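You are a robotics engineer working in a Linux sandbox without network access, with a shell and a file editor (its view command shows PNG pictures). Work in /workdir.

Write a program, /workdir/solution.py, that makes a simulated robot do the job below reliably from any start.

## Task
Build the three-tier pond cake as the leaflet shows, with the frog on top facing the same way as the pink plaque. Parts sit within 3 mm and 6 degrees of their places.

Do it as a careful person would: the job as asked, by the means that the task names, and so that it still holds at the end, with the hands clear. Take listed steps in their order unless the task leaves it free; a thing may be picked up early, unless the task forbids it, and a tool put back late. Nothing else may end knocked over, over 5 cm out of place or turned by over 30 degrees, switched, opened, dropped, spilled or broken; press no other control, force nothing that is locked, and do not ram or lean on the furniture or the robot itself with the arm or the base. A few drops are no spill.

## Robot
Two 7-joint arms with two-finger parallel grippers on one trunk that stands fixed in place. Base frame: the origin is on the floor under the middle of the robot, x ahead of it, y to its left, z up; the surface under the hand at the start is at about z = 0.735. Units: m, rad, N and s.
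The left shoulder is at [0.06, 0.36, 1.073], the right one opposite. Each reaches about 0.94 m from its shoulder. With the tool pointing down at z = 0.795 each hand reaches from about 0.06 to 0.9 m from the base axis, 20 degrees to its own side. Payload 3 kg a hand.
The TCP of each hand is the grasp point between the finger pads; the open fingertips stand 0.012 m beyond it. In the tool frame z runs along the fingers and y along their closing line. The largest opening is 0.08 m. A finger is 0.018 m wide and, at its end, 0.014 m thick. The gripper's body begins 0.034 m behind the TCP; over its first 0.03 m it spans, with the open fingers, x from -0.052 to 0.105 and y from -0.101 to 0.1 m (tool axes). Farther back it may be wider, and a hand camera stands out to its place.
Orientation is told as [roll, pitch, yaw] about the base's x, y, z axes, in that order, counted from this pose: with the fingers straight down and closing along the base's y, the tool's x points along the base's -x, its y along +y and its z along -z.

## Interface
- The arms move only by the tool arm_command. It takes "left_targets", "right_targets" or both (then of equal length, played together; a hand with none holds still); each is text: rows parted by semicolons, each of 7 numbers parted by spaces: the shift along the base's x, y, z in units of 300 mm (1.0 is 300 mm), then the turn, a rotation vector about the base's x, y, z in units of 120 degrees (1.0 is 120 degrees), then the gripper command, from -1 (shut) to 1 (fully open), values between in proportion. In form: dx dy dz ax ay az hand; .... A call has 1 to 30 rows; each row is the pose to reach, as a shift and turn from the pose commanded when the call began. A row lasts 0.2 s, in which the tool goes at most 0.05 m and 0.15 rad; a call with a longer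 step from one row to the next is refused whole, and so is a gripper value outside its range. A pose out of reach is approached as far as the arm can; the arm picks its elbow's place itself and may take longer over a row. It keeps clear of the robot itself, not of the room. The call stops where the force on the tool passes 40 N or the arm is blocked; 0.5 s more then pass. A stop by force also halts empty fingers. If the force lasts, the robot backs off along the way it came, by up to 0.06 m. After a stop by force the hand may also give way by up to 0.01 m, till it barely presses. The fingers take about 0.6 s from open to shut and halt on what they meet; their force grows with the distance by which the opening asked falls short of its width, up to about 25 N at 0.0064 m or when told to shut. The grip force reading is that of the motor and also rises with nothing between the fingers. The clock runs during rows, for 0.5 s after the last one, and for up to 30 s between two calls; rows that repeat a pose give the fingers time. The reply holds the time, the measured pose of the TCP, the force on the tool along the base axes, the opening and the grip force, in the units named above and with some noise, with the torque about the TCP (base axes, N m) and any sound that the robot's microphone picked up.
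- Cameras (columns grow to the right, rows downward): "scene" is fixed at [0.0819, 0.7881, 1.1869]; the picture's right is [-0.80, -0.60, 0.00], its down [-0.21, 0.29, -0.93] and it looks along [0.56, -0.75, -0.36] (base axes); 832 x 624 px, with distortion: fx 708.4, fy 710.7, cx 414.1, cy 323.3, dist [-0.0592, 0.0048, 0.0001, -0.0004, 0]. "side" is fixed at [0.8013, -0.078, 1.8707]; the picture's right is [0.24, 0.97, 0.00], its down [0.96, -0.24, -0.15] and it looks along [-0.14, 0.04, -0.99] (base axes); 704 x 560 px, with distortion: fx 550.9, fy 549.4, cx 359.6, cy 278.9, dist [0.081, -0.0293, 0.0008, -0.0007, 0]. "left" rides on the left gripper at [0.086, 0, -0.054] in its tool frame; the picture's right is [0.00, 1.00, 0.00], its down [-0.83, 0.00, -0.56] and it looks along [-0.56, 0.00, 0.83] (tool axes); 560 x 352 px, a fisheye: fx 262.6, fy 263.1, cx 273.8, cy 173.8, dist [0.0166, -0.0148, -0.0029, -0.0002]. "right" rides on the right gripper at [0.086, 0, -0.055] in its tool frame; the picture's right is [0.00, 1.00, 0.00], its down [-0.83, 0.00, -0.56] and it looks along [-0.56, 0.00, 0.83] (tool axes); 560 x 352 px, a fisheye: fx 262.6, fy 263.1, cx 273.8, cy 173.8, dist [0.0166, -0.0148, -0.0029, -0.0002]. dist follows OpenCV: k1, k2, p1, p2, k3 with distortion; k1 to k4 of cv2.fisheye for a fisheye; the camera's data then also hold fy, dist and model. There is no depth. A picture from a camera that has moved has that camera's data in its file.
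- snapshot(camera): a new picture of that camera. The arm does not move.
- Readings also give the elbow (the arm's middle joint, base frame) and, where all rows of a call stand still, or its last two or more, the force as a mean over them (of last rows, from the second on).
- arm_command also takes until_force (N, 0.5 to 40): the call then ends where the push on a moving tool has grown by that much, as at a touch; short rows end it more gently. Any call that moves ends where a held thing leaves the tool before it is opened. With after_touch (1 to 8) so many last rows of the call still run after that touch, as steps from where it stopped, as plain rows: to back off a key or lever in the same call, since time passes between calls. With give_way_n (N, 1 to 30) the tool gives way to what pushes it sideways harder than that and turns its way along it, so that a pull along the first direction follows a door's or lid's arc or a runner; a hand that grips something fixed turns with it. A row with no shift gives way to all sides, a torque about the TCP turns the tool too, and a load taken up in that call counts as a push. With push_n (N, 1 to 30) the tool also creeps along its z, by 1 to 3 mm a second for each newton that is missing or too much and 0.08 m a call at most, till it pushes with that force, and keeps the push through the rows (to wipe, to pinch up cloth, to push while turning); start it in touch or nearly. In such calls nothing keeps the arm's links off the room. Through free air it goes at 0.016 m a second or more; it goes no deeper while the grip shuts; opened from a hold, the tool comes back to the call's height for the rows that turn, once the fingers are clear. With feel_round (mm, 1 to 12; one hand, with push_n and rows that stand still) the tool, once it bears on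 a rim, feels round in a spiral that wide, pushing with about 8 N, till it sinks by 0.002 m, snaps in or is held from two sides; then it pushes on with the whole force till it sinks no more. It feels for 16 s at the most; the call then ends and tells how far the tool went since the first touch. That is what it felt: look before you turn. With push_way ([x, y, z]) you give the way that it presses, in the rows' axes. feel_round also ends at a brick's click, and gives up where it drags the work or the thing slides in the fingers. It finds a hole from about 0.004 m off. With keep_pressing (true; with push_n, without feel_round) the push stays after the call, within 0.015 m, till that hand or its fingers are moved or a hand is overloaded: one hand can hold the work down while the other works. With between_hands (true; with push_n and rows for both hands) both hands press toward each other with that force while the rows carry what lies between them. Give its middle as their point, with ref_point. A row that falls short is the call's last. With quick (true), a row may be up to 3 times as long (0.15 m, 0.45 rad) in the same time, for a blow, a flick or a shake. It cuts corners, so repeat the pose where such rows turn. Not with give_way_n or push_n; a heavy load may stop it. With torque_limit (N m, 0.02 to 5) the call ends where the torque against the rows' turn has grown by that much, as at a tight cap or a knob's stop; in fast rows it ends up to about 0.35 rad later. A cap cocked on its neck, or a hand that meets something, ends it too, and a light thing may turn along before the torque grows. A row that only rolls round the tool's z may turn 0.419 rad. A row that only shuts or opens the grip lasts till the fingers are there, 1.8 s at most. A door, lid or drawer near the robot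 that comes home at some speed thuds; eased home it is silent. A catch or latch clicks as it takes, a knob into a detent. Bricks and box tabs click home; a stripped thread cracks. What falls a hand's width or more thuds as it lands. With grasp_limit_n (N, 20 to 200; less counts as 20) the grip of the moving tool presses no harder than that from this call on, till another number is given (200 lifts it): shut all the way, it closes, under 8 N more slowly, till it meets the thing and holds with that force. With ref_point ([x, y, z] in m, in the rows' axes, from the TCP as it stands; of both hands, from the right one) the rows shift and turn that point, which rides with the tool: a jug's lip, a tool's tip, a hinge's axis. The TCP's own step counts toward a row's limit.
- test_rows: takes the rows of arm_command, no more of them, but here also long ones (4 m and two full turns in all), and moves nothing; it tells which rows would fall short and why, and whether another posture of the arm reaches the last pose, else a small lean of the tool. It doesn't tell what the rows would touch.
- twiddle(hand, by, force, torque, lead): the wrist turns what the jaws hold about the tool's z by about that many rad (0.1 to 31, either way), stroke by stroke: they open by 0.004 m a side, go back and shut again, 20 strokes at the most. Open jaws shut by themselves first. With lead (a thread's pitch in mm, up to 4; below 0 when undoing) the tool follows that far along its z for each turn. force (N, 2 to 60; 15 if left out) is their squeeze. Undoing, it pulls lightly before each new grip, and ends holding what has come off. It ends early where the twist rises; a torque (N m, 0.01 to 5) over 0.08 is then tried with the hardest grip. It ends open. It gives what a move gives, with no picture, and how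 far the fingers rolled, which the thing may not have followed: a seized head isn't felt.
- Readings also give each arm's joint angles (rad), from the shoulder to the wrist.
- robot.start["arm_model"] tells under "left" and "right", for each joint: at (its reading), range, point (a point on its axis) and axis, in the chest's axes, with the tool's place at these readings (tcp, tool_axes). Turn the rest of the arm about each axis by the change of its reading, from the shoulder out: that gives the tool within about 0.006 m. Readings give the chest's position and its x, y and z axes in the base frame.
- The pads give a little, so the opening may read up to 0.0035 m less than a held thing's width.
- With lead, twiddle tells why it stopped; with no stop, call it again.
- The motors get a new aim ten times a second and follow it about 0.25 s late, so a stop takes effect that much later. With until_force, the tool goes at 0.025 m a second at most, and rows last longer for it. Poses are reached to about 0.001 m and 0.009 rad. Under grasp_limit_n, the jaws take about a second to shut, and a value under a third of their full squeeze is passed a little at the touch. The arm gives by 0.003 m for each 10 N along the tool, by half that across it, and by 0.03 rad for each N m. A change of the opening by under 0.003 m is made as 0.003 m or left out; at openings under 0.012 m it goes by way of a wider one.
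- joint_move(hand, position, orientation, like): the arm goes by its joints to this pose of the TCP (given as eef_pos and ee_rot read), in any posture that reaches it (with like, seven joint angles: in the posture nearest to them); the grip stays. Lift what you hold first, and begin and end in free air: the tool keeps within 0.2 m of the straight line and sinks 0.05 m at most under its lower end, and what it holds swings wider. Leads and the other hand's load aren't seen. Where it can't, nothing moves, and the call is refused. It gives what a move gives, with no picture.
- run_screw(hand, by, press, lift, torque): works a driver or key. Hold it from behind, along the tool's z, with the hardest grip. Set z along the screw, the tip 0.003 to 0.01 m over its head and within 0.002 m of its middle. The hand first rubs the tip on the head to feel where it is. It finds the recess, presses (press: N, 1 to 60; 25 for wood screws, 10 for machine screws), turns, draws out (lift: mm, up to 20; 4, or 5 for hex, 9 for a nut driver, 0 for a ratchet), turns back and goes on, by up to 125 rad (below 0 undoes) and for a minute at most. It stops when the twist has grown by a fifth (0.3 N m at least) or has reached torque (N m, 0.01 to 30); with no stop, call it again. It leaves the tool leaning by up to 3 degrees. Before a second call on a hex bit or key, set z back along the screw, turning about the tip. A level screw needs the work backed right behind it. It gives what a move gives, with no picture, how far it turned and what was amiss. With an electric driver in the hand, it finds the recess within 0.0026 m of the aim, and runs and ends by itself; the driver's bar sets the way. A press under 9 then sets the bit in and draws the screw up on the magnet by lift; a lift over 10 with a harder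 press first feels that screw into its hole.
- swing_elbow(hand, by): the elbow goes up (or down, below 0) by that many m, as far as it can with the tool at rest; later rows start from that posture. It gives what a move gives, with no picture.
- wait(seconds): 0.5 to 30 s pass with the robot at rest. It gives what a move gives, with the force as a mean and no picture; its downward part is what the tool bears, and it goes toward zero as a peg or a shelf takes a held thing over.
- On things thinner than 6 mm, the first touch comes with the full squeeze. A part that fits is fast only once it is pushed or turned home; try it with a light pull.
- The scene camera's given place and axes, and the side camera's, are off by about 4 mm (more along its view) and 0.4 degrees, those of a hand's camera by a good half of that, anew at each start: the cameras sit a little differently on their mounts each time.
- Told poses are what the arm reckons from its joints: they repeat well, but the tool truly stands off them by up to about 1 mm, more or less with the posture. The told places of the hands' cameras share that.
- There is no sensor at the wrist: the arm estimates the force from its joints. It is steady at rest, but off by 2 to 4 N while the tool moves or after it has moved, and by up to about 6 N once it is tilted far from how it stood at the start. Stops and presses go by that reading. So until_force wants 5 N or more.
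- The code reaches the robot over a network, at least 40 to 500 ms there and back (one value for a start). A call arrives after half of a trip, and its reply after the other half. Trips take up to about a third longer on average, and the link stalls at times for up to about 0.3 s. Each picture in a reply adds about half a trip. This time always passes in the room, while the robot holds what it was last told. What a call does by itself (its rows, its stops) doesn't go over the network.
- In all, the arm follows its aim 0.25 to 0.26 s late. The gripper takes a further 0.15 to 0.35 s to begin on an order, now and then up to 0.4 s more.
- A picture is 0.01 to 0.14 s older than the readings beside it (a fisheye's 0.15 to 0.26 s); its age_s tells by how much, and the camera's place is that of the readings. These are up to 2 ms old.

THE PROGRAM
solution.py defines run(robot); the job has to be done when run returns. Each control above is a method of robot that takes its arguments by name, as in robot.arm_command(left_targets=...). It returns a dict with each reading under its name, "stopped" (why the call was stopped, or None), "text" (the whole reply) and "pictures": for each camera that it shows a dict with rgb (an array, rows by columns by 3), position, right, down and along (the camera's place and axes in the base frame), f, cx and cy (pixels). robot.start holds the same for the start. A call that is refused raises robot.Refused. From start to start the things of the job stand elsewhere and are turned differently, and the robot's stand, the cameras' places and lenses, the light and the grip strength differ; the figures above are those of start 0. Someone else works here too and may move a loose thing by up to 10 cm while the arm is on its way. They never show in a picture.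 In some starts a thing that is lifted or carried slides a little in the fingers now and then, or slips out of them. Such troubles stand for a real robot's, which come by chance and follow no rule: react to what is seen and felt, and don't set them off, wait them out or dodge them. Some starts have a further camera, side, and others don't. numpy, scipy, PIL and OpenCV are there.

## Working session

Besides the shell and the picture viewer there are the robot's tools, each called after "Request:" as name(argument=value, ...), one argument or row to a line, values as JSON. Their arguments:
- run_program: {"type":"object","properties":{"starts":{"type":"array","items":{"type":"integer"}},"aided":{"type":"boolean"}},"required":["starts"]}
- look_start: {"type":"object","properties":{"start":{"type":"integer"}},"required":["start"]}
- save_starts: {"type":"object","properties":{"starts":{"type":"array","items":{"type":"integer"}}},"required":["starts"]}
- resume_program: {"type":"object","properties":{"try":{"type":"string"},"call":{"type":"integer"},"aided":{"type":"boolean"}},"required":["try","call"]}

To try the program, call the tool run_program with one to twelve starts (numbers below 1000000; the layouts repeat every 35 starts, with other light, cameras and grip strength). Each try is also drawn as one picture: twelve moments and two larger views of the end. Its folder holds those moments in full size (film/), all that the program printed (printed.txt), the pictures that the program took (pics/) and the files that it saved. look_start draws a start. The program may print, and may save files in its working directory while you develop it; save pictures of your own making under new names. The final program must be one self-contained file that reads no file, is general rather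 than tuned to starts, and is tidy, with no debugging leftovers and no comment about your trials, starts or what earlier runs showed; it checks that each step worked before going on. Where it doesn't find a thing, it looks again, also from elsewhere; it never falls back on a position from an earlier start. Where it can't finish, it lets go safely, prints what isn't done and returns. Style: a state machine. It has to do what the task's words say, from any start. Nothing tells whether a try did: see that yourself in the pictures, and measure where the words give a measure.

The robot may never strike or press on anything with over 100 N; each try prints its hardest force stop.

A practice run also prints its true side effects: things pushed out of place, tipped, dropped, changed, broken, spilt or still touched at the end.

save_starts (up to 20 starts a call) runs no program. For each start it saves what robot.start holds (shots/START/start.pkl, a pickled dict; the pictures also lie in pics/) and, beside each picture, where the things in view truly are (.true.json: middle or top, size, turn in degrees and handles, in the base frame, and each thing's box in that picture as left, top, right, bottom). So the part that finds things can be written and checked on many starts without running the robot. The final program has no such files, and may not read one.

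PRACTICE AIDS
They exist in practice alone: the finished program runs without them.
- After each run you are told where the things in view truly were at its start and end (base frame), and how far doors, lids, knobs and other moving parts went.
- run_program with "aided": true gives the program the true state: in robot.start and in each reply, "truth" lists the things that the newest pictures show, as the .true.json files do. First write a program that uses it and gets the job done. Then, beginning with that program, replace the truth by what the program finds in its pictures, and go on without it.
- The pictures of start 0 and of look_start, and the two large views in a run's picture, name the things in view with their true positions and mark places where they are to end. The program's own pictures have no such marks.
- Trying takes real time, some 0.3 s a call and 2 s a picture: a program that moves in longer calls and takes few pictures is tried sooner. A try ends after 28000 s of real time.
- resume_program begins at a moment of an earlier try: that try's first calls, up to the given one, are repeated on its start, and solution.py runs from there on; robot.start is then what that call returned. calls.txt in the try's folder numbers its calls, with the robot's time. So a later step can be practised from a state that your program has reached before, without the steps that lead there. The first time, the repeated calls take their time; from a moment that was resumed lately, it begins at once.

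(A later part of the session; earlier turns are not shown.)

View /workdir/pics/side_m0.png

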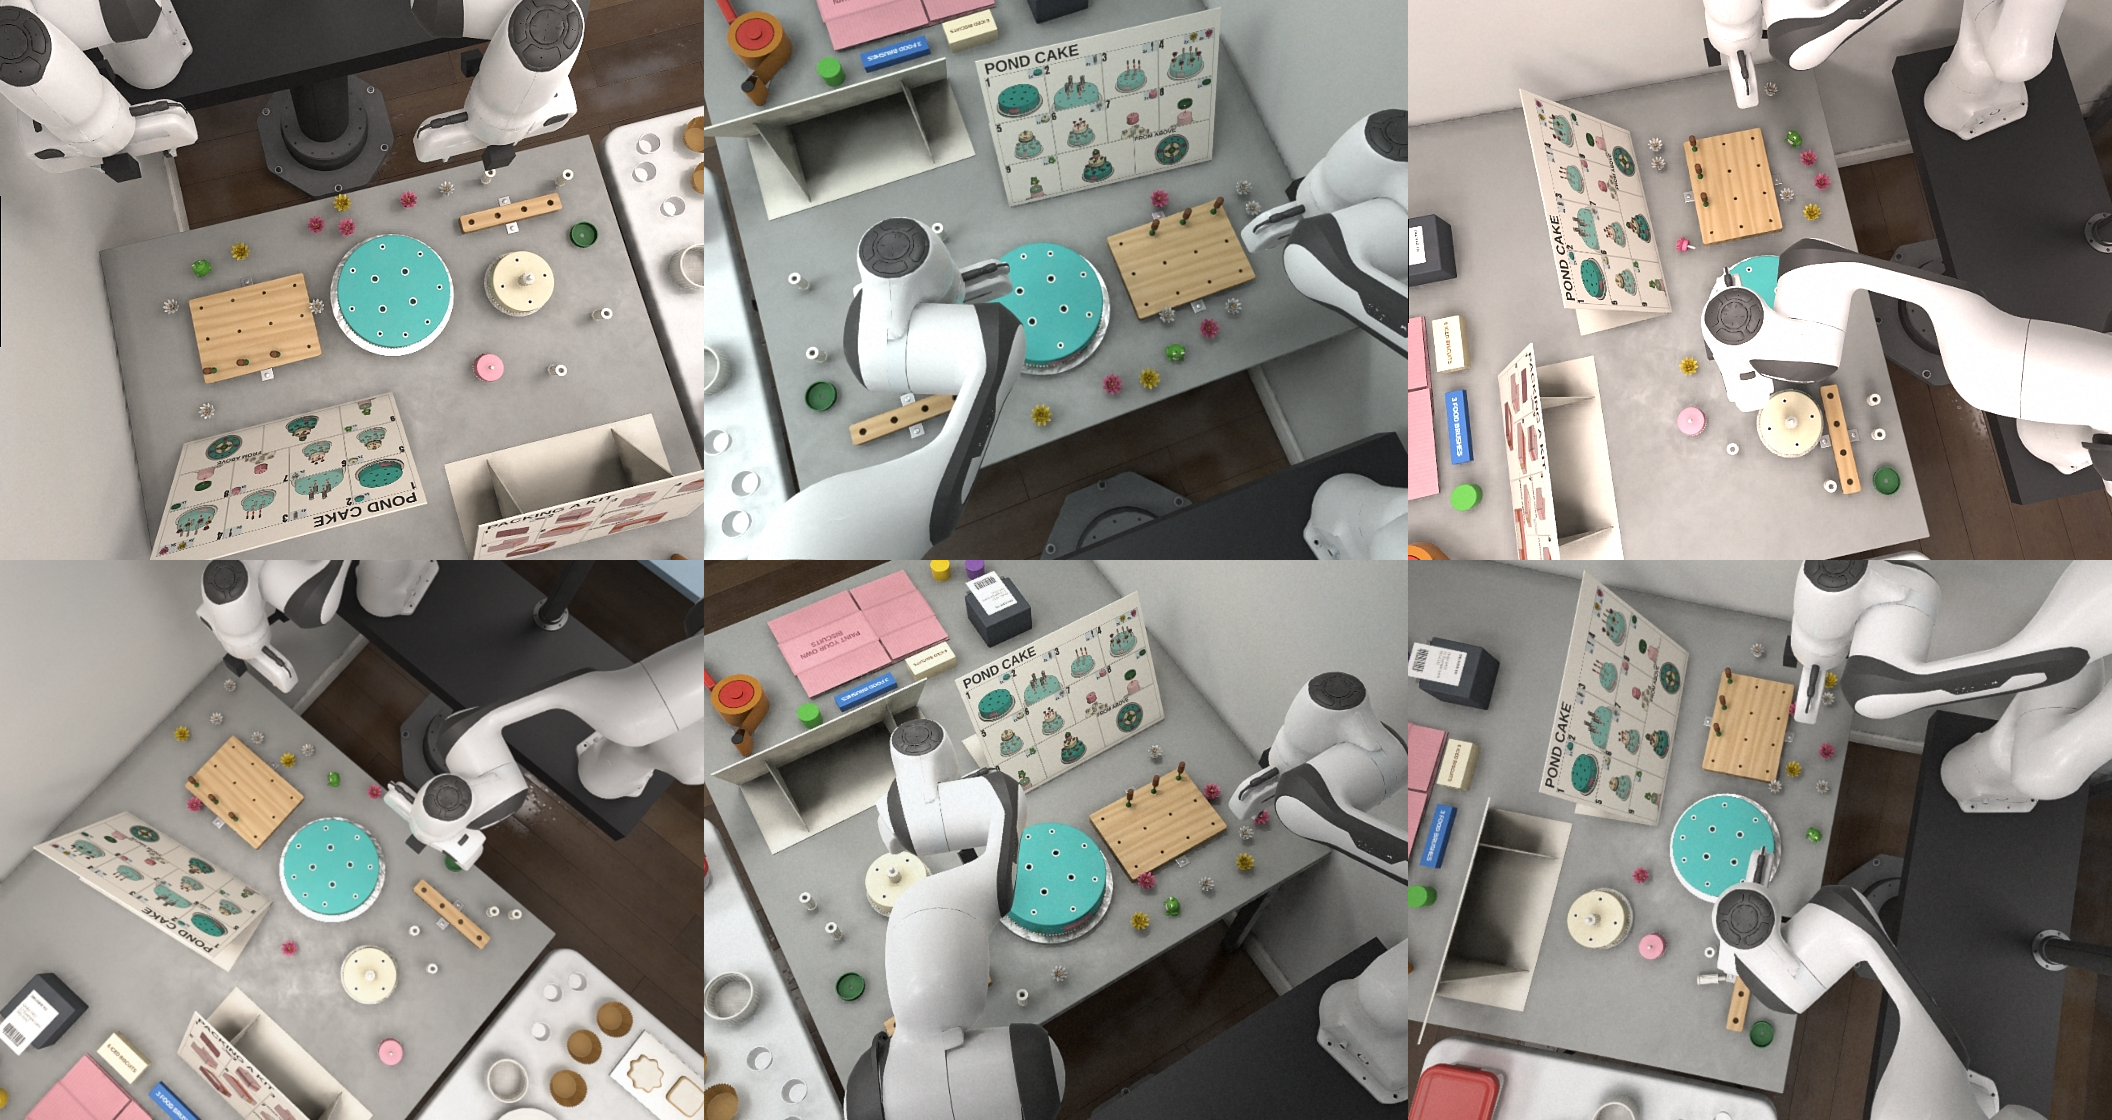

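View /workdir/pics/leaf0.png

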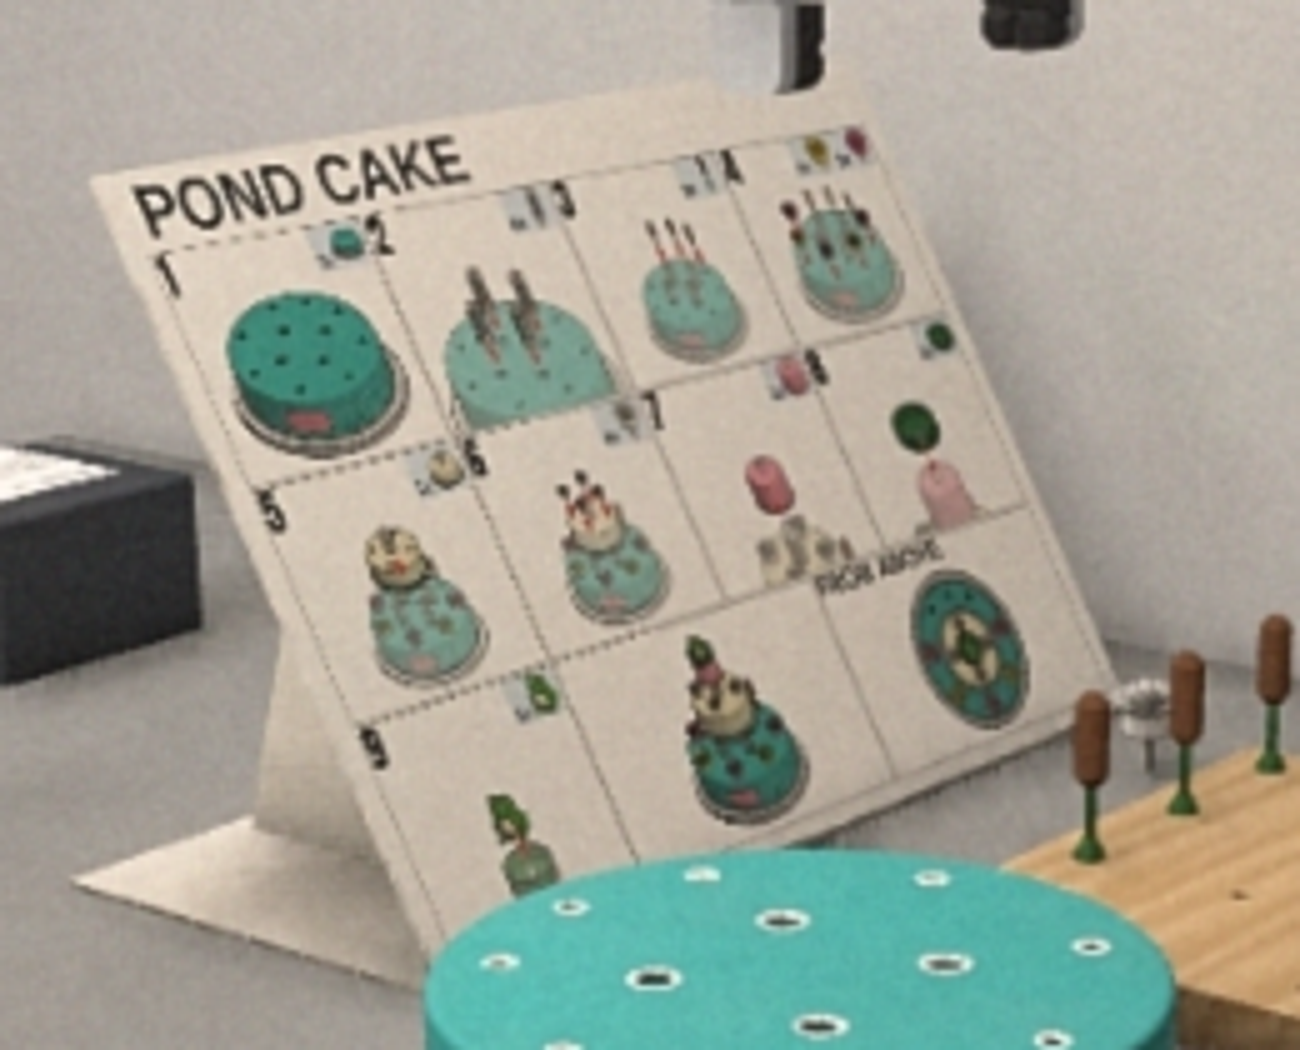

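```bash
mkdir -p /workdir/dev; cd /workdir; cat > dev/cam.py <<'E'
import numpy as np, cv2, json, pickle
from PIL import Image
class Cam:
    def __init__(s,p):
        s.p=np.array(p['position'],float)
        R=np.array([p['right'],p['down'],p['along']],float)
        u,_,v=np.linalg.svd(R); s.R=u@v
        s.K=np.array([[p['f'],0,p['cx']],[0,p.get('fy',p['f']),p['cy']],[0,0,1.]])
        s.d=np.array(p.get('dist',[0,0,0,0,0]),float); s.fish=p.get('model')=='fisheye'
        s.rgb=p.get('rgb')
    def project(s,P):
        P=np.asarray(P,float); sh=P.shape[:-1]; c=(P.reshape(-1,3)-s.p)@s.R.T
        if s.fish:
            r=np.hypot(c[:,0],c[:,1])+1e-12; th=np.arctan2(r,c[:,2]); k=s.d
            td=th*(1+k[0]*th**2+k[1]*th**4+k[2]*th**6+k[3]*th**8)
            x=c[:,0]/r*td; y=c[:,1]/r*td
        else:
            a=c[:,0]/c[:,2]; b=c[:,1]/c[:,2]; r2=a*a+b*b; k=s.d
            g=1+k[0]*r2+k[1]*r2**2+k[4]*r2**3
            x=a*g+2*k[2]*a*b+k[3]*(r2+2*a*a); y=b*g+k[2]*(r2+2*b*b)+2*k[3]*a*b
        return np.stack([x*s.K[0,0]+s.K[0,2],y*s.K[1,1]+s.K[1,2]],-1).reshape(sh+(2,))
    def ray(s,uv):
        uv=np.asarray(uv,float); sh=uv.shape[:-1]; uv=uv.reshape(-1,2)
        if s.fish:
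            x=(uv[:,0]-s.K[0,2])/s.K[0,0]; y=(uv[:,1]-s.K[1,2])/s.K[1,1]; td=np.hypot(x,y)+1e-12; th=td.copy(); k=s.d
            for _ in range(12): th=td/(1+k[0]*th**2+k[1]*th**4+k[2]*th**6+k[3]*th**8)
            c=np.stack([x/td*np.sin(th),y/td*np.sin(th),np.cos(th)],-1)
        else:
            n=cv2.undistortPoints(uv.reshape(-1,1,2),s.K,s.d).reshape(-1,2)
            c=np.c_[n,np.ones(len(n))]; c/=np.linalg.norm(c,axis=1)[:,None]
        return (c@s.R).reshape(sh+(3,))
    def onz(s,uv,z):
        d=s.ray(uv); return s.p+d*((z-s.p[2])/d[...,2])[...,None]
def tri(cams,uvs):
    A=np.zeros((3,3));b=np.zeros(3)
    for c,uv in zip(cams,uvs):
        d=c.ray(uv); M=np.eye(3)-np.outer(d,d); A+=M; b+=M@c.p
    return np.linalg.solve(A,b)
def load(path):
    p=json.load(open(path.replace('.png','.json'))); p['rgb']=np.array(Image.open(path).convert('RGB')); return Cam(p)
def start(s): return pickle.load(open(f'/workdir/shots/{s}/start.pkl','rb'))
def truth(s):
    T={}
    for c in ['scene','side','left','right']:
        try: d=json.load(open(f'/workdir/shots/{s}/pics/000_{c}.true.json'))
        except: continue
        for t in d['things']: T[(t['name'],tuple(t['centre']))]=t
    return list(T.values())
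E
python3 -c "
import sys; sys.path.insert(0,'dev')
from cam import *
st=start(0); a=Cam(st['pictures']['scene']); b=Cam(st['pictures']['side'])
print(tri([a,b],[(258,165),(427,503)]))
print(tri([a,b],[(466,270),(183,442)]))
print(b.onz(np.array([394.,393]),0.74))
print(tri([a,b],[(413,143),(150,562)]))
"
python3 -c "
from PIL import Image
W=Image.new('RGB',(832*2,624*2))
for i,s in enumerate([1,16,19,23]):
    W.paste(Image.open(f'shots/{s}/pics/000_scene.png'),((i%2)*832,(i//2)*624))
W.save(f'pics/scene_m.png')
"
```

```text
[ 1.02589274 -0.03057852  1.01009224]
[ 0.86861984 -0.44834004  0.7518494 ]
[ 0.88049101 -0.02636696  0.74      ]
[ 1.00284309 -0.43747242  1.01009933]
```

View /workdir/pics/scene_m.png

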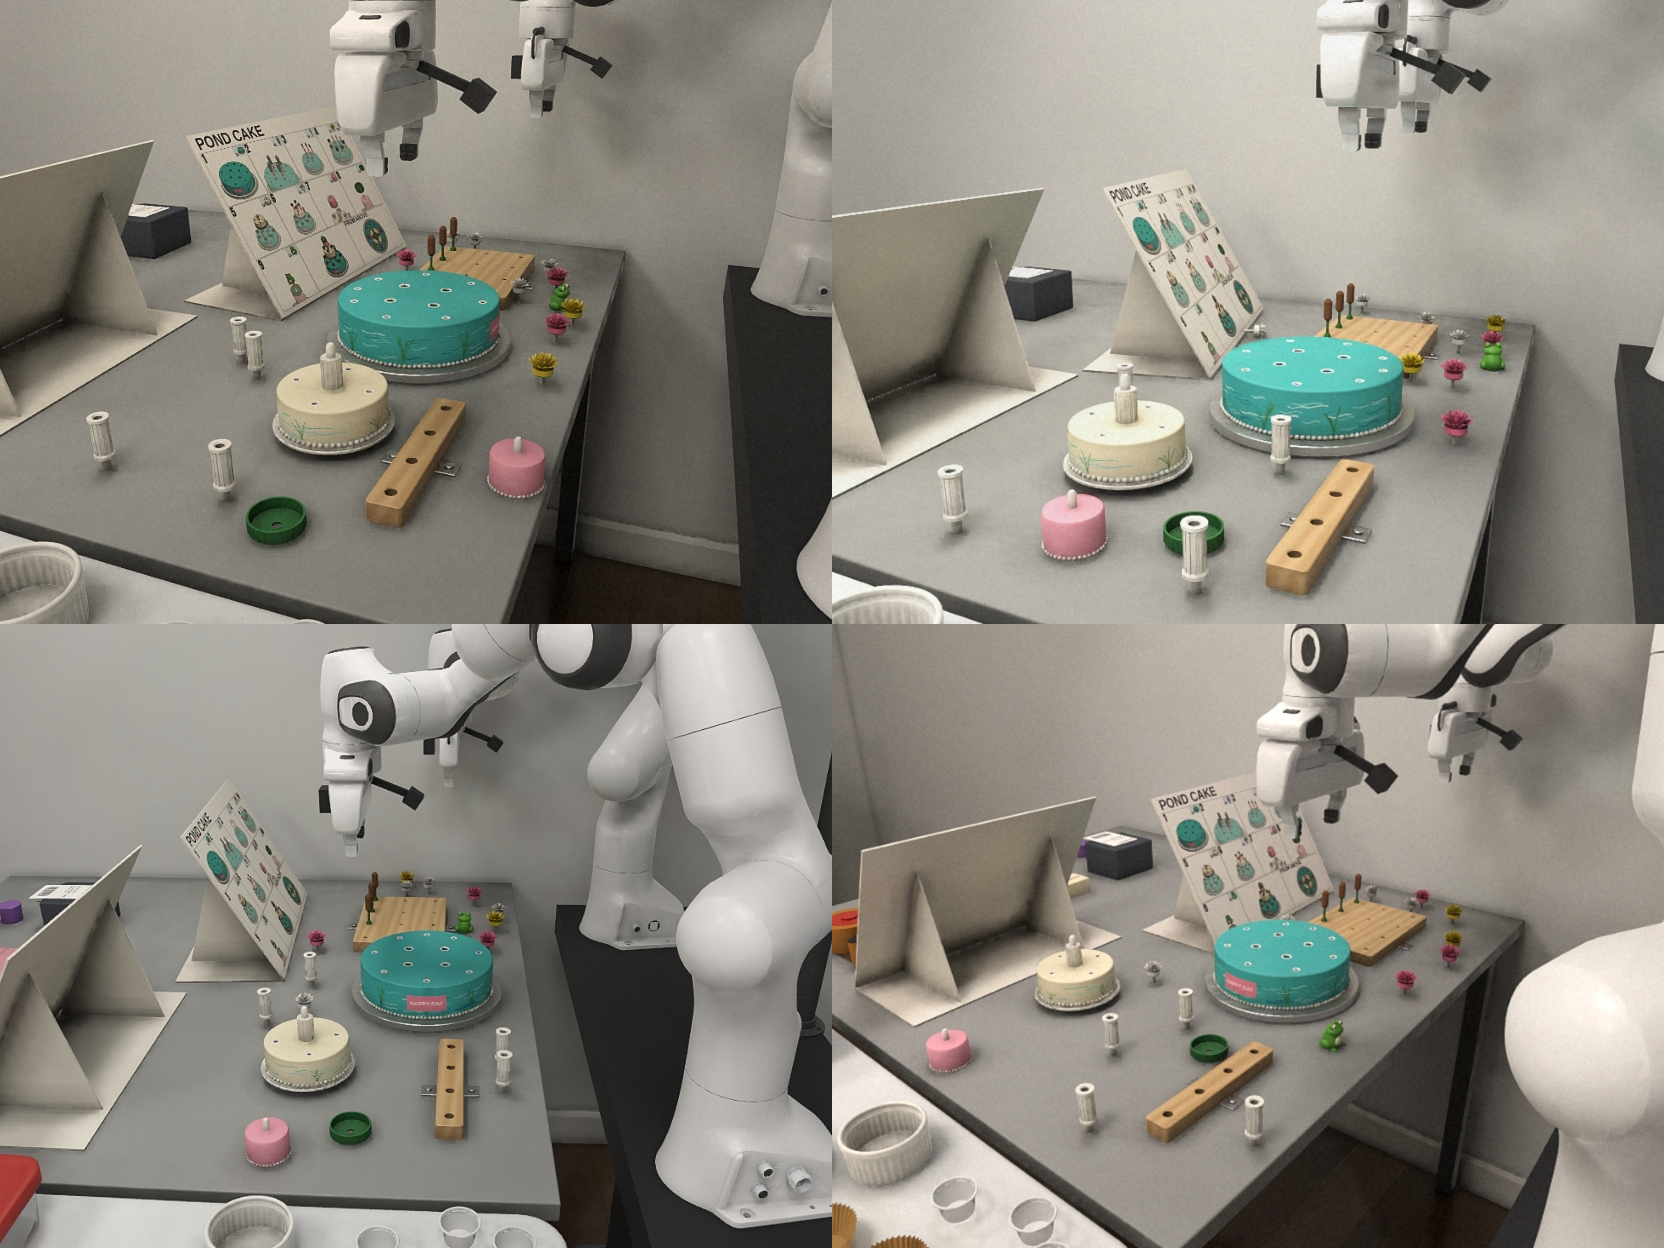

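```bash
cd /workdir; cat > dev/explore_base.py <<'E'
import numpy as np, time, json, pickle
from scipy.spatial.transform import Rotation as Rot
R0=np.diag([-1.,1.,-1.])
class A:
    def __init__(s,robot):
        s.r=robot; s.last=robot.start; s.grip={'left':1.,'right':1.}
    def pose(s,h):
        return np.array(s.last[h+'_eef_pos']), Rot.from_euler('xyz',s.last[h+'_ee_rot'])
    def move(s,h,p,rot=None,grip=None,step=0.04,hold=0,**kw):
        p0,r0=s.pose(h); p=np.array(p,float)
        rot=r0 if rot is None else rot
        if grip is not None: s.grip[h]=grip
        rv=(rot*r0.inv()).as_rotvec(); d=p-p0
        n=int(max(1,np.ceil(np.linalg.norm(d)/step),np.ceil(np.linalg.norm(rv)/0.13)))
        if n+hold>30:
            s.move(h,p0+d/2,Rot.from_rotvec(rv/2)*r0,step=step); return s.move(h,p,rot,step=step,hold=hold,**kw)
        rows=[np.r_[d*min(k,n)/n/0.3,rv*min(k,n)/n/np.radians(120),s.grip[h]] for k in range(1,n+1+hold)]
        t=time.time()
        s.last=s.r.arm_command(**{h+'_targets':';'.join(' '.join('%.5f'%v for v in r) for r in rows)},**kw)
        L=s.last
        print('move',h,np.round(p,4),'->',L[h+'_eef_pos'],L[h+'_ee_rot'],'F',L[h+'_ft_force'],'op',L[h+'_opening'],L[h+'_finger_force'],'t',L['t'],L['stopped'],list(L.get('pictures',{})))
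        return L
    def snap(s,c):
        L=s.r.snapshot(camera=c); return L
E
cat dev/explore_base.py > solution.py; cat >> solution.py <<'E'
def run(robot):
    a=A(robot)
    print([k for k in dir(robot) if not k.startswith('_')])
    print(robot.start.get('truth'))
    rot=Rot.from_euler('y',-28,degrees=True)
    Rt=rot.as_matrix()@R0
    n=np.array([-0.888,0,0.46])
    a.move('right',[0.6,-0.3,1.08],rot)
    print(a.last['text'])
    def at(y,s,dist):
        c=np.array([0.875,y,0.74])+s*np.array([0.46,0,0.888])+n*dist
        return c-Rt@np.array([0.086,0,-0.055])
    a.move('right',at(-0.235,0.18,0.28),rot); L=a.snap('right'); print(L['text'])
    for y,s in [(-0.09,0.245),(-0.19,0.245),(-0.29,0.245),(-0.39,0.245),(-0.39,0.16),(-0.29,0.16),(-0.19,0.16),(-0.09,0.16),(-0.09,0.1),(-0.23,0.1),(-0.37,0.1)]:
        a.move('right',at(y,s,0.135),rot,hold=1); a.snap('right')
    a.move('right',at(-0.235,0.18,0.28),rot)
E
```

```text
(no output)
```

Request:
run_program(
  starts=[0],
  aided=true,
)

```text
start 0: the program ran to its end; ended at 27 s after 26 calls; force stops 0; side effects: none; picture: runs/003_start0/film.png
truly, at the start (base frame, m): large show cake middle [0.685, 0.02, 0.771], turned -90.0 degrees; cake pillar middle [0.826, 0.407, 0.765], turned 55.0 degrees; cake pillar middle [0.91, 0.291, 0.765], turned 166.0 degrees; cake pillar middle [0.497, 0.27, 0.765], turned 54.0 degrees; cake pillar middle [0.541, 0.418, 0.765], turned 71.0 degrees; middle cake tier middle [0.726, 0.274, 0.787], turned -89.0 degrees; small cake tier middle [0.875, 0.168, 0.76], turned 46.0 degrees; lily pad middle [0.66, 0.436, 0.742], turned -27.0 degrees; sugar frog middle [0.54, -0.346, 0.754], turned -70.0 degrees; white sugar lily middle [0.822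, -0.387, 0.753], turned -168.0 degrees; pink sugar lily middle [0.505, 0.1, 0.755], turned -91.0 degrees; yellow sugar lily middle [0.478, -0.034, 0.755], turned 38.0 degrees; white sugar lily middle [0.675, -0.135, 0.753], turned 15.0 degrees; yellow sugar lily middle [0.528, -0.259, 0.755], turned 44.0 degrees; white sugar lily middle [0.501, 0.183, 0.753], turned 33.0 degrees; pink sugar lily middle [0.511, -0.097, 0.755], turned -45.0 degrees
truly, at the end (base frame, m): large show cake middle [0.685, 0.02, 0.771], turned -90.0 degrees; cake pillar middle [0.826, 0.407, 0.765], turned 55.0 degrees; cake pillar middle [0.91, 0.291, 0.765], turned 166.0 degrees; cake pillar middle [0.497, 0.27, 0.765], turned 54.0 degrees; cake pillar middle [0.541, 0.418, 0.765], turned 71.0 degrees; middle cake tier middle [0.726, 0.274, 0.787], turned -89.0 degrees; small cake tier middle [0.875, 0.168, 0.76], turned 46.0 degrees; lily pad middle [0.66, 0.436, 0.742], turned -27.0 degrees; sugar frog middle [0.54, -0.346, 0.754], turned -70.0 degrees; white sugar lily middle [0.822, -0.387, 0.753], turned -168.0 degrees; pink sugar lily middle [0.505, 0.1, 0.755], turned -91.0 degrees; yellow sugar lily middle [0.478, -0.034, 0.755], turned 38.0 degrees; white sugar lily middle [0.675, -0.135, 0.753], turned 15.0 degrees; yellow sugar lily middle [0.528, -0.259, 0.755], turned 44.0 degrees; white sugar lily middle [0.501, 0.183, 0.753], turned 33.0 degrees; pink sugar lily middle [0.511, -0.097, 0.755], turned -45.0 degrees
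024]
left_ee_rot: [0.0, 0.0, -0.002]
left_ft_force: [-0.3, 0.9, -0.5]
left_torque: [-0.11, -0.01, -0.05]
left_opening: 0.0801
left_finger_force: 0.0
left_joint angles: [0.297, -0.106, 0.084, 2.112, 0.009, 1.136, 0.375]
left_elbow: [0.104, 0.3388, 1.396]
right_eef_pos: [0.5996, -0.2996, 1.0802]
right_ee_rot: [0.002, -0.482, -0.002]
right_ft_force: [0.1, 1.1, 1.0]
right_torque: [-0.19, -0.04, 0.07]
right_opening: 0.0801
right_finger_force: 0.0
right_joint angles: [-0.037, -0.201, 0.15, 2.445, -0.059, 0.417, 0.168]
right_elbow: [0.0771, -0.348, 1.3991]
right joints allow a turn about the tool's z of: [2.618, -4.014]
chest position: [-0.0003, -0.0001, 1.073]
chest axes: [[1.0, 0.0, 0.0003], [0.0, 1.0, 0.0001], [-0.0003, -0.0001, 1.0]]
move right [ 0.8109 -0.235   1.0205] -> [0.8108, -0.2349, 1.0208] [0.0, -0.489, -0.003] F [0.7, 0.5, 1.2] op 0.0801 0.1 t 3.5 None []
taken
move right [ 0.9696 -0.09    1.0115] -> [0.9186, -0.137, 1.0134] [0.0, -0.492, -0.002] F [1.0, -0.1, 2.9] op 0.0801 0.2 t 5.8 None []
move right [ 0.9696 -0.19    1.0115] -> [0.9197, -0.1395, 1.0138] [0.0, -0.494, 0.004] F [2.1, 1.0, 3.3] op 0.0801 0.0 t 7.0 None []
move right [ 0.9696 -0.29    1.0115] -> [0.9269, -0.1669, 1.0131] [0.0, -0.494, 0.005] F [1.2, 1.4, 1.4] op 0.0801 0.0 t 8.9 None []
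move right [ 0.9696 -0.39    1.0115] -> [0.946, -0.2794, 1.0115] [0.002, -0.491, -0.002] F [1.7, 0.7, 1.9] op 0.0801 0.0 t 11.0 None []
move right [ 0.9305 -0.39    0.936 ] -> [0.9302, -0.3906, 0.9362] [0.002, -0.491, -0.002] F [1.5, 2.7, 1.6] op 0.0801 0.0 t 13.9 None []
move right [ 0.9305 -0.29    0.936 ] -> [0.9308, -0.2898, 0.9364] [-0.004, -0.484, 0.0] F [1.5, 1.2, 2.4] op 0.0801 0.0 t 15.8 None []
move right [ 0.9305 -0.19    0.936 ] -> [0.9305, -0.1895, 0.9354] [-0.003, -0.491, 0.005] F [0.4, -0.5, 1.1] op 0.0801 0.2 t 17.7 None []
move right [ 0.9305 -0.09    0.936 ] -> [0.9281, -0.1543, 0.9357] [0.0, -0.492, 0.003] F [1.0, 0.7, 1.7] op 0.0801 0.1 t 19.0 None []
move right [ 0.9029 -0.09    0.8827] -> [0.9027, -0.0897, 0.8822] [0.0, -0.492, 0.003] F [0.7, 2.0, 1.8] op 0.0801 0.0 t 20.8 None []
move right [ 0.9029 -0.23    0.8827] -> [0.9032, -0.23, 0.8833] [0.0, -0.483, -0.003] F [1.6, 1.6, 0.9] op 0.0801 0.0 t 22.9 None []
move right [ 0.9029 -0.37    0.8827] -> [0.9026, -0.3711, 0.8825] [0.005, -0.49, -0.005] F [2.2, 0.6, 1.8] op 0.0801 0.1 t 24.8 None []
move right [ 0.8109 -0.235   1.0205] -> [0.8116, -0.2346, 1.0208] [-0.006, -0.49, 0.007] F [0.4, 0.3, 2.3] op 0.0801 0.1 t 27.2 None []
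```

```bash
cd /workdir; ls -R runs/003_start0 | head -70; head -c 3500 runs/003_start0/printed.txt; cat runs/003_start0/calls.txt | cut -c1-200 | head
```

```text
runs/003_start0:
calls.txt
film
film.png
pics
printed.txt
solution.py

runs/003_start0/film:
00_0s.png
01_0s.png
02_6s.png
03_6s.png
04_11s.png
05_11s.png
06_18s.png
07_18s.png
08_23s.png
09_23s.png
10_27s.png
11_27s.png

runs/003_start0/pics:
000_left.json
000_left.png
000_right.json
000_right.png
000_scene.json
000_scene.png
000_side.json
000_side.png
003_right.json
003_right.png
006_right.json
006_right.png
008_right.json
008_right.png
010_right.json
010_right.png
013_right.json
013_right.png
015_right.json
015_right.png
017_right.json
017_right.png
020_right.json
020_right.png
022_right.json
022_right.png
024_right.json
024_right.png
027_right.json
027_right.png
029_right.json
029_right.png
['Refused', 'start']
[{'name': 'large show cake', 'centre': [0.685, 0.02, 0.771], 'size': [0.254, 0.254, 0.072], 'yaw': -90.0, 'tilt': 0, 'foot_top_z': [0.735, 0.807]}, {'name': 'cake pillar', 'centre': [0.826, 0.407, 0.765], 'size': [0.02, 0.02, 0.061], 'yaw': 55.0, 'tilt': 0, 'foot_top_z': [0.735, 0.796]}, {'name': 'cake pillar', 'centre': [0.91, 0.291, 0.765], 'size': [0.02, 0.02, 0.061], 'yaw': 166.0, 'tilt': 0, 'foot_top_z': [0.735, 0.796]}, {'name': 'cake pillar', 'centre': [0.497, 0.27, 0.765], 'size': [0.02, 0.02, 0.061], 'yaw': 54.0, 'tilt': 0, 'foot_top_z': [0.735, 0.796]}, {'name': 'cake pillar', 'centre': [0.541, 0.418, 0.765], 'size': [0.02, 0.02, 0.061], 'yaw': 71.0, 'tilt': 0, 'foot_top_z': [0.735, 0.796]}, {'name': 'middle cake tier', 'centre': [0.726, 0.274, 0.787], 'size': [0.134, 0.134, 0.105], 'yaw': -89.0, 'tilt': 0, 'foot_top_z': [0.735, 0.84]}, {'name': 'small cake tier', 'centre': [0.875, 0.168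, 0.76], 'size': [0.055, 0.055, 0.051], 'yaw': 46.0, 'tilt': 0, 'foot_top_z': [0.735, 0.786]}, {'name': 'lily pad', 'centre': [0.66, 0.436, 0.742], 'size': [0.053, 0.053, 0.015], 'yaw': -27.0, 'tilt': 0, 'foot_top_z': [0.735, 0.75]}, {'name': 'sugar frog', 'centre': [0.54, -0.346, 0.754], 'size': [0.032, 0.03, 0.039], 'yaw': -70.0, 'tilt': 0, 'foot_top_z': [0.735, 0.774]}, {'name': 'white sugar lily', 'centre': [0.822, -0.387, 0.753], 'size': [0.022, 0.022, 0.037], 'yaw': -168.0, 'tilt': 0, 'foot_top_z': [0.735, 0.772]}, {'name': 'pink sugar lily', 'centre': [0.505, 0.1, 0.755], 'size': [0.027, 0.027, 0.039], 'yaw': -91.0, 'tilt': 0, 'foot_top_z': [0.735, 0.774]}, {'name': 'yellow sugar lily', 'centre': [0.478, -0.034, 0.755], 'size': [0.027, 0.027, 0.039], 'yaw': 38.0, 'tilt': 0, 'foot_top_z': [0.735, 0.774]}, {'name': 'white sugar lily', 'centre': [0.675, -0.135, 0.753], 'size': [0.022, 0.022, 0.037], 'yaw': 15.0, 'tilt': 0, 'foot_top_z': [0.735, 0.772]}, {'name': 'yellow sugar lily', 'centre': [0.528, -0.259, 0.755], 'size': [0.027, 0.027, 0.039], 'yaw': 44.0, 'tilt': 0, 'foot_top_z': [0.735, 0.774]}, {'name': 'white sugar lily', 'centre': [0.501, 0.183, 0.753], 'size': [0.022, 0.022, 0.037], 'yaw': 33.0, 'tilt': 0, 'foot_top_z': [0.735, 0.772]}, {'name': 'pink sugar lily', 'centre': [0.511, -0.097, 0.755], 'size': [0.027, 0.027, 0.039], 'yaw': -45.0, 'tilt': 0, 'foot_top_z': [0.735, 0.774]}]
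move right [ 0.6  -0.3   1.08] -> [0.5996, -0.2996, 1.0802] [0.002, -0.482, -0.002] F [0.1, 1.1, 1.0] op 0.0801 0.0 t 1.6 None []
t: 1.6
left_eef_pos: [0.5414, 0.1657, 1.1024]
left_ee_rot: [0.0, 0.0, -0.002]
left_ft_force: [-0.3, 0.9, -0.5]
left_torque: [-0.11, -0.01, -0.05]
left_opening: 0.0801
left_finger_force: 0.0
left_joint angles: [0.297, -0.106, 0.084, 2.112, 0.009, 1.136, 0.375]
left_elbow: [0.104, 0.3388, 1.396]
right_eef_pos: [0.5996, -0.2996, 1.0802]
right_ee_rot: [0.002, -0.482, -0.002]
right_ft_force: [0.1, 1.1, 1.0]
right_torque: [-0.19, -0.04, 0.07]
right_opening: 0.0801
right_finger_force: 0.0
right_joint angles: [-0.037, -0.201, 0.15, 2.445, -0.059, 0.417, 0.168]
right_elbow: [0.0771, -0.348, 1.3991]
right joints allow a turn about the tool's z of: [2.618, -4.014]
chest position: [-0.0003, -0.0001, 1.073]
chest axes: [[1.0, 0.0, 0.0003], [0.0, 1.0, 0.0001], [-0.0003, -0.0001, 1.0]]
move right [ 0.8109 -0.235   1.0205] -> [0.8108, -0.2349, 1.0208] [0.0, -0.489, -0.003] F [0.7, 0.5, 1.2] op 0.0801 0.1 t 3.5 None []
taken
move right [ 0.9696 -0.09    1.0115] -> [0.9186, -0.137, 1.0134] [0.0, -0.492, -0.002] F [1.0, -0.1 1.6 s arm_command
2 3.5 s arm_command
3 3.7 s snapshot
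4 5.8 s arm_command
5 5.9 s snapshot
6 7.0 s arm_command
7 7.2 s snapshot
8 8.9 s arm_command
9 9.1 s snapshot
10 11.0 s arm_command
```

```bash
cd /workdir; python3 -c "
import sys; sys.path.insert(0,'dev')
from cam import *
import glob
fs=sorted(glob.glob('runs/003_start0/pics/0*_right.png'))[1:]
O=np.array([0.8815,-0.025,0.74]); ex=np.array([-0.012,-0.42,0]); ex/=np.linalg.norm(ex); ey=np.array([0.46,-0.013,0.888])
res=0.0002
u,v=np.meshgrid(np.arange(0,0.43,res),np.arange(0.31,0,-res))
P=O+u[...,None]*ex+v[...,None]*ey
best=np.zeros(u.shape); out=np.zeros(u.shape+(3,),np.uint8)
for f in fs:
    c=load(f); uv=c.project(P).astype(np.float32)
    im=cv2.remap(c.rgb,uv[...,0],uv[...,1],cv2.INTER_CUBIC)
    d=P-c.p; dist=np.linalg.norm(d,axis=-1); n=np.cross(ex,ey)
    sc=np.abs(d@n)/dist**2
    ok=(uv[...,0]>30)&(uv[...,0]<530)&(uv[...,1]>3)&((uv[...,1]<215)|((abs(uv[...,0]-274)<70)&(uv[...,1]<320)))
    m=ok&(sc>best); best[m]=sc[m]; out[m]=im[m]
Image.fromarray(out).save('pics/leaflet.png')
"
```

```text
(no output)
```

View /workdir/pics/leaflet.png

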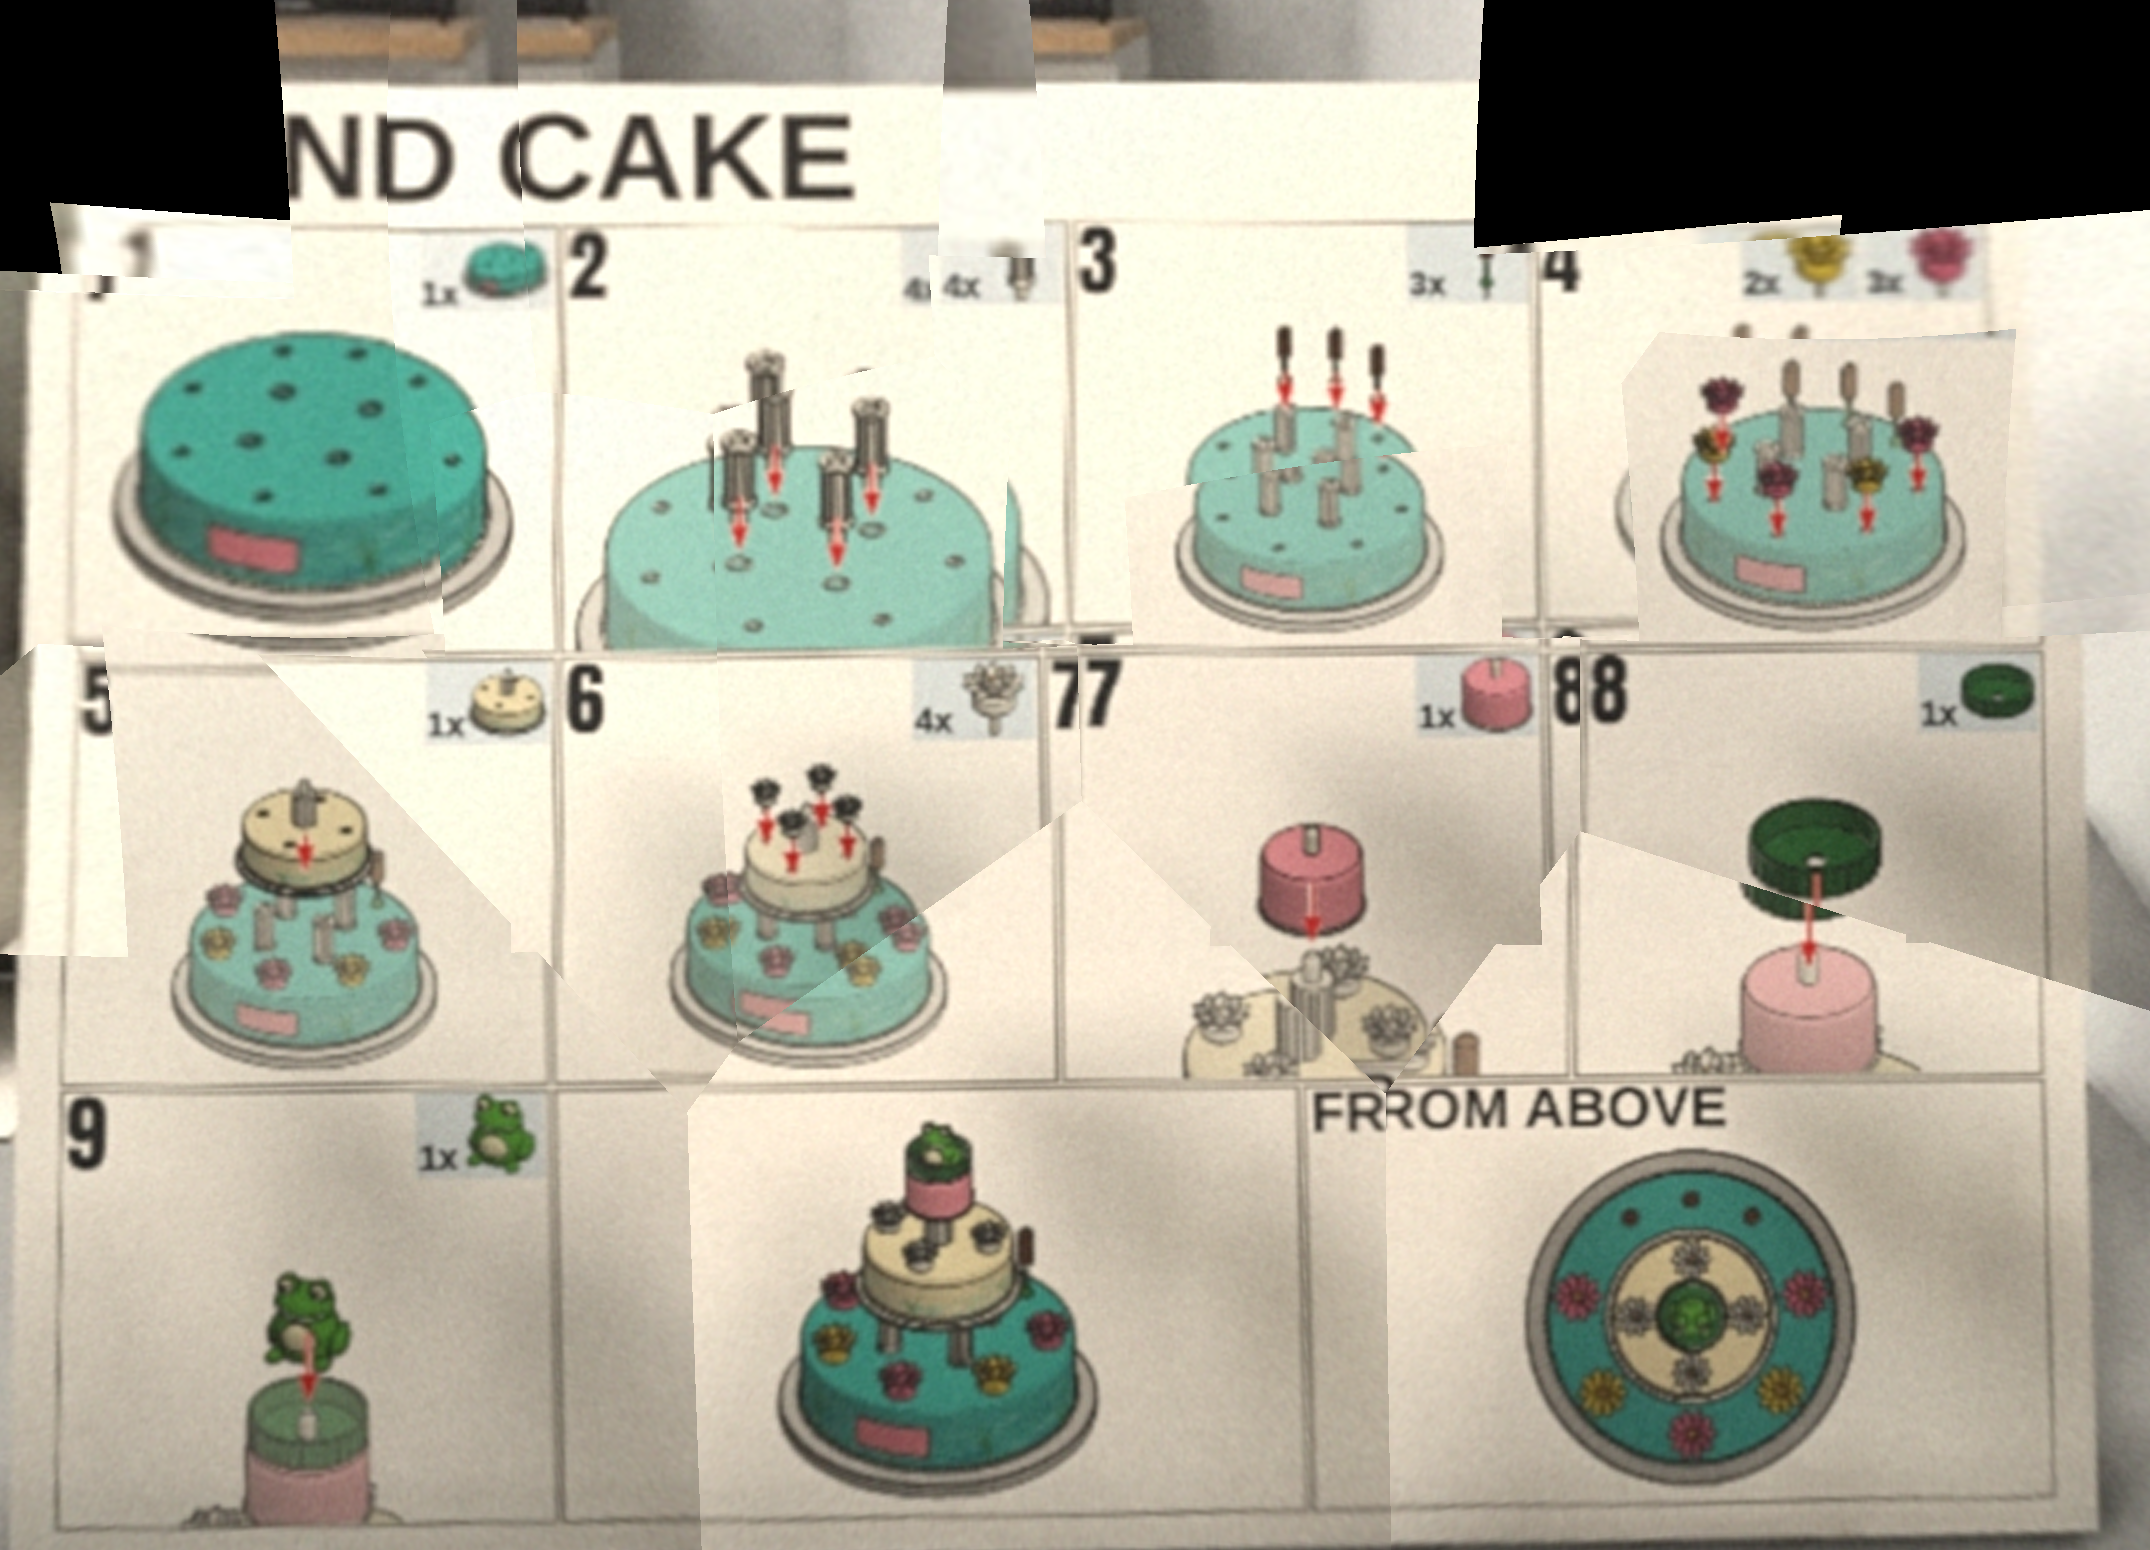

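```bash
cd /workdir; python3 -c "
import sys; sys.path.insert(0,'dev')
from cam import *
st=start(0); a=Cam(st['pictures']['scene']); b=Cam(st['pictures']['side'])
for u,v in [((458,270),(275,354)),((477,262),(243,362)),((495,254),(209,370))]: print(tri([a,b],[u,v]))
print(b.onz(np.array([347,228.]),0.765), b.onz(np.array([171,307.]),0.765))
"
cat dev/explore_base.py > solution.py; cat >> solution.py <<'E'
def run(robot):
    a=A(robot)
    def view(h,tgt,yaw,tilt,dist,up=0.0):
        rot=Rot.from_euler('z',yaw,degrees=True)*Rot.from_euler('y',-tilt,degrees=True)
        Rt=rot.as_matrix()@R0
        d=Rt@(Rot.from_euler('y',-up,degrees=True).apply([-0.563,0,0.8265]))
        c=np.array(tgt)-d*dist
        p=c-Rt@np.array([0.086,0,-0.055])
        p0,r0=a.pose(h)
        if np.linalg.norm(p[:2]-p0[:2])>0.12:
            a.move(h,[p0[0],p0[1],max(p0[2],0.92)]); a.move(h,[p[0],p[1],max(p[2],0.92)],rot)
        a.move(h,p,rot,hold=2); a.snap(h)
    def over(h,p,yaw=0,tilt=0,via=True):
        rot=Rot.from_euler('z',yaw,degrees=True)*Rot.from_euler('y',-tilt,degrees=True)
        p0,r0=a.pose(h)
        if via:
            a.move(h,[p0[0],p0[1],max(p0[2],0.88)]); a.move(h,[p[0],p[1],max(p[2],0.88)],rot)
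        a.move(h,p,rot,hold=2); a.snap(h)
    # pillar
    over('left',[0.497,0.27,0.775])
    over('left',[0.497,0.27,0.775],tilt=35,via=False)
    # lily
    over('left',[0.505,0.1,0.765])
    over('left',[0.505,0.1,0.765],tilt=35,via=False)
    over('left',[0.501,0.183,0.765])
    over('left',[0.501,0.183,0.765],tilt=35,via=False)
    over('left',[0.66,0.436,0.76])
    over('left',[0.875,0.168,0.77])
    over('left',[0.726,0.274,0.83])
    over('left',[0.685,0.02,0.84])
    over('left',[0.685,0.02,0.90],via=False)
    a.move('left',[0.55,0.35,1.0])
    over('right',[0.54,-0.346,0.765])
    over('right',[0.54,-0.346,0.765],tilt=35,via=False)
    over('right',[0.54,-0.346,0.80],via=True)
    over('right',[0.54,-0.346,0.80],yaw=-70,via=False)
    over('right',[0.54,-0.346,0.80],yaw=20,via=False)
    over('right',[0.54,-0.346,0.80],yaw=110,via=False)
    over('right',[0.73,-0.29,0.83])
    over('right',[0.73,-0.29,0.83],tilt=30,via=False)
E
```

```text
[ 0.74915508 -0.23083634  0.82482098]
[ 0.74846644 -0.29198967  0.82556834]
[ 0.74753084 -0.35532003  0.82703873]
[ 0.5332354 -0.0387179  0.765    ] [ 0.6076938  -0.41764782  0.765     ]
```

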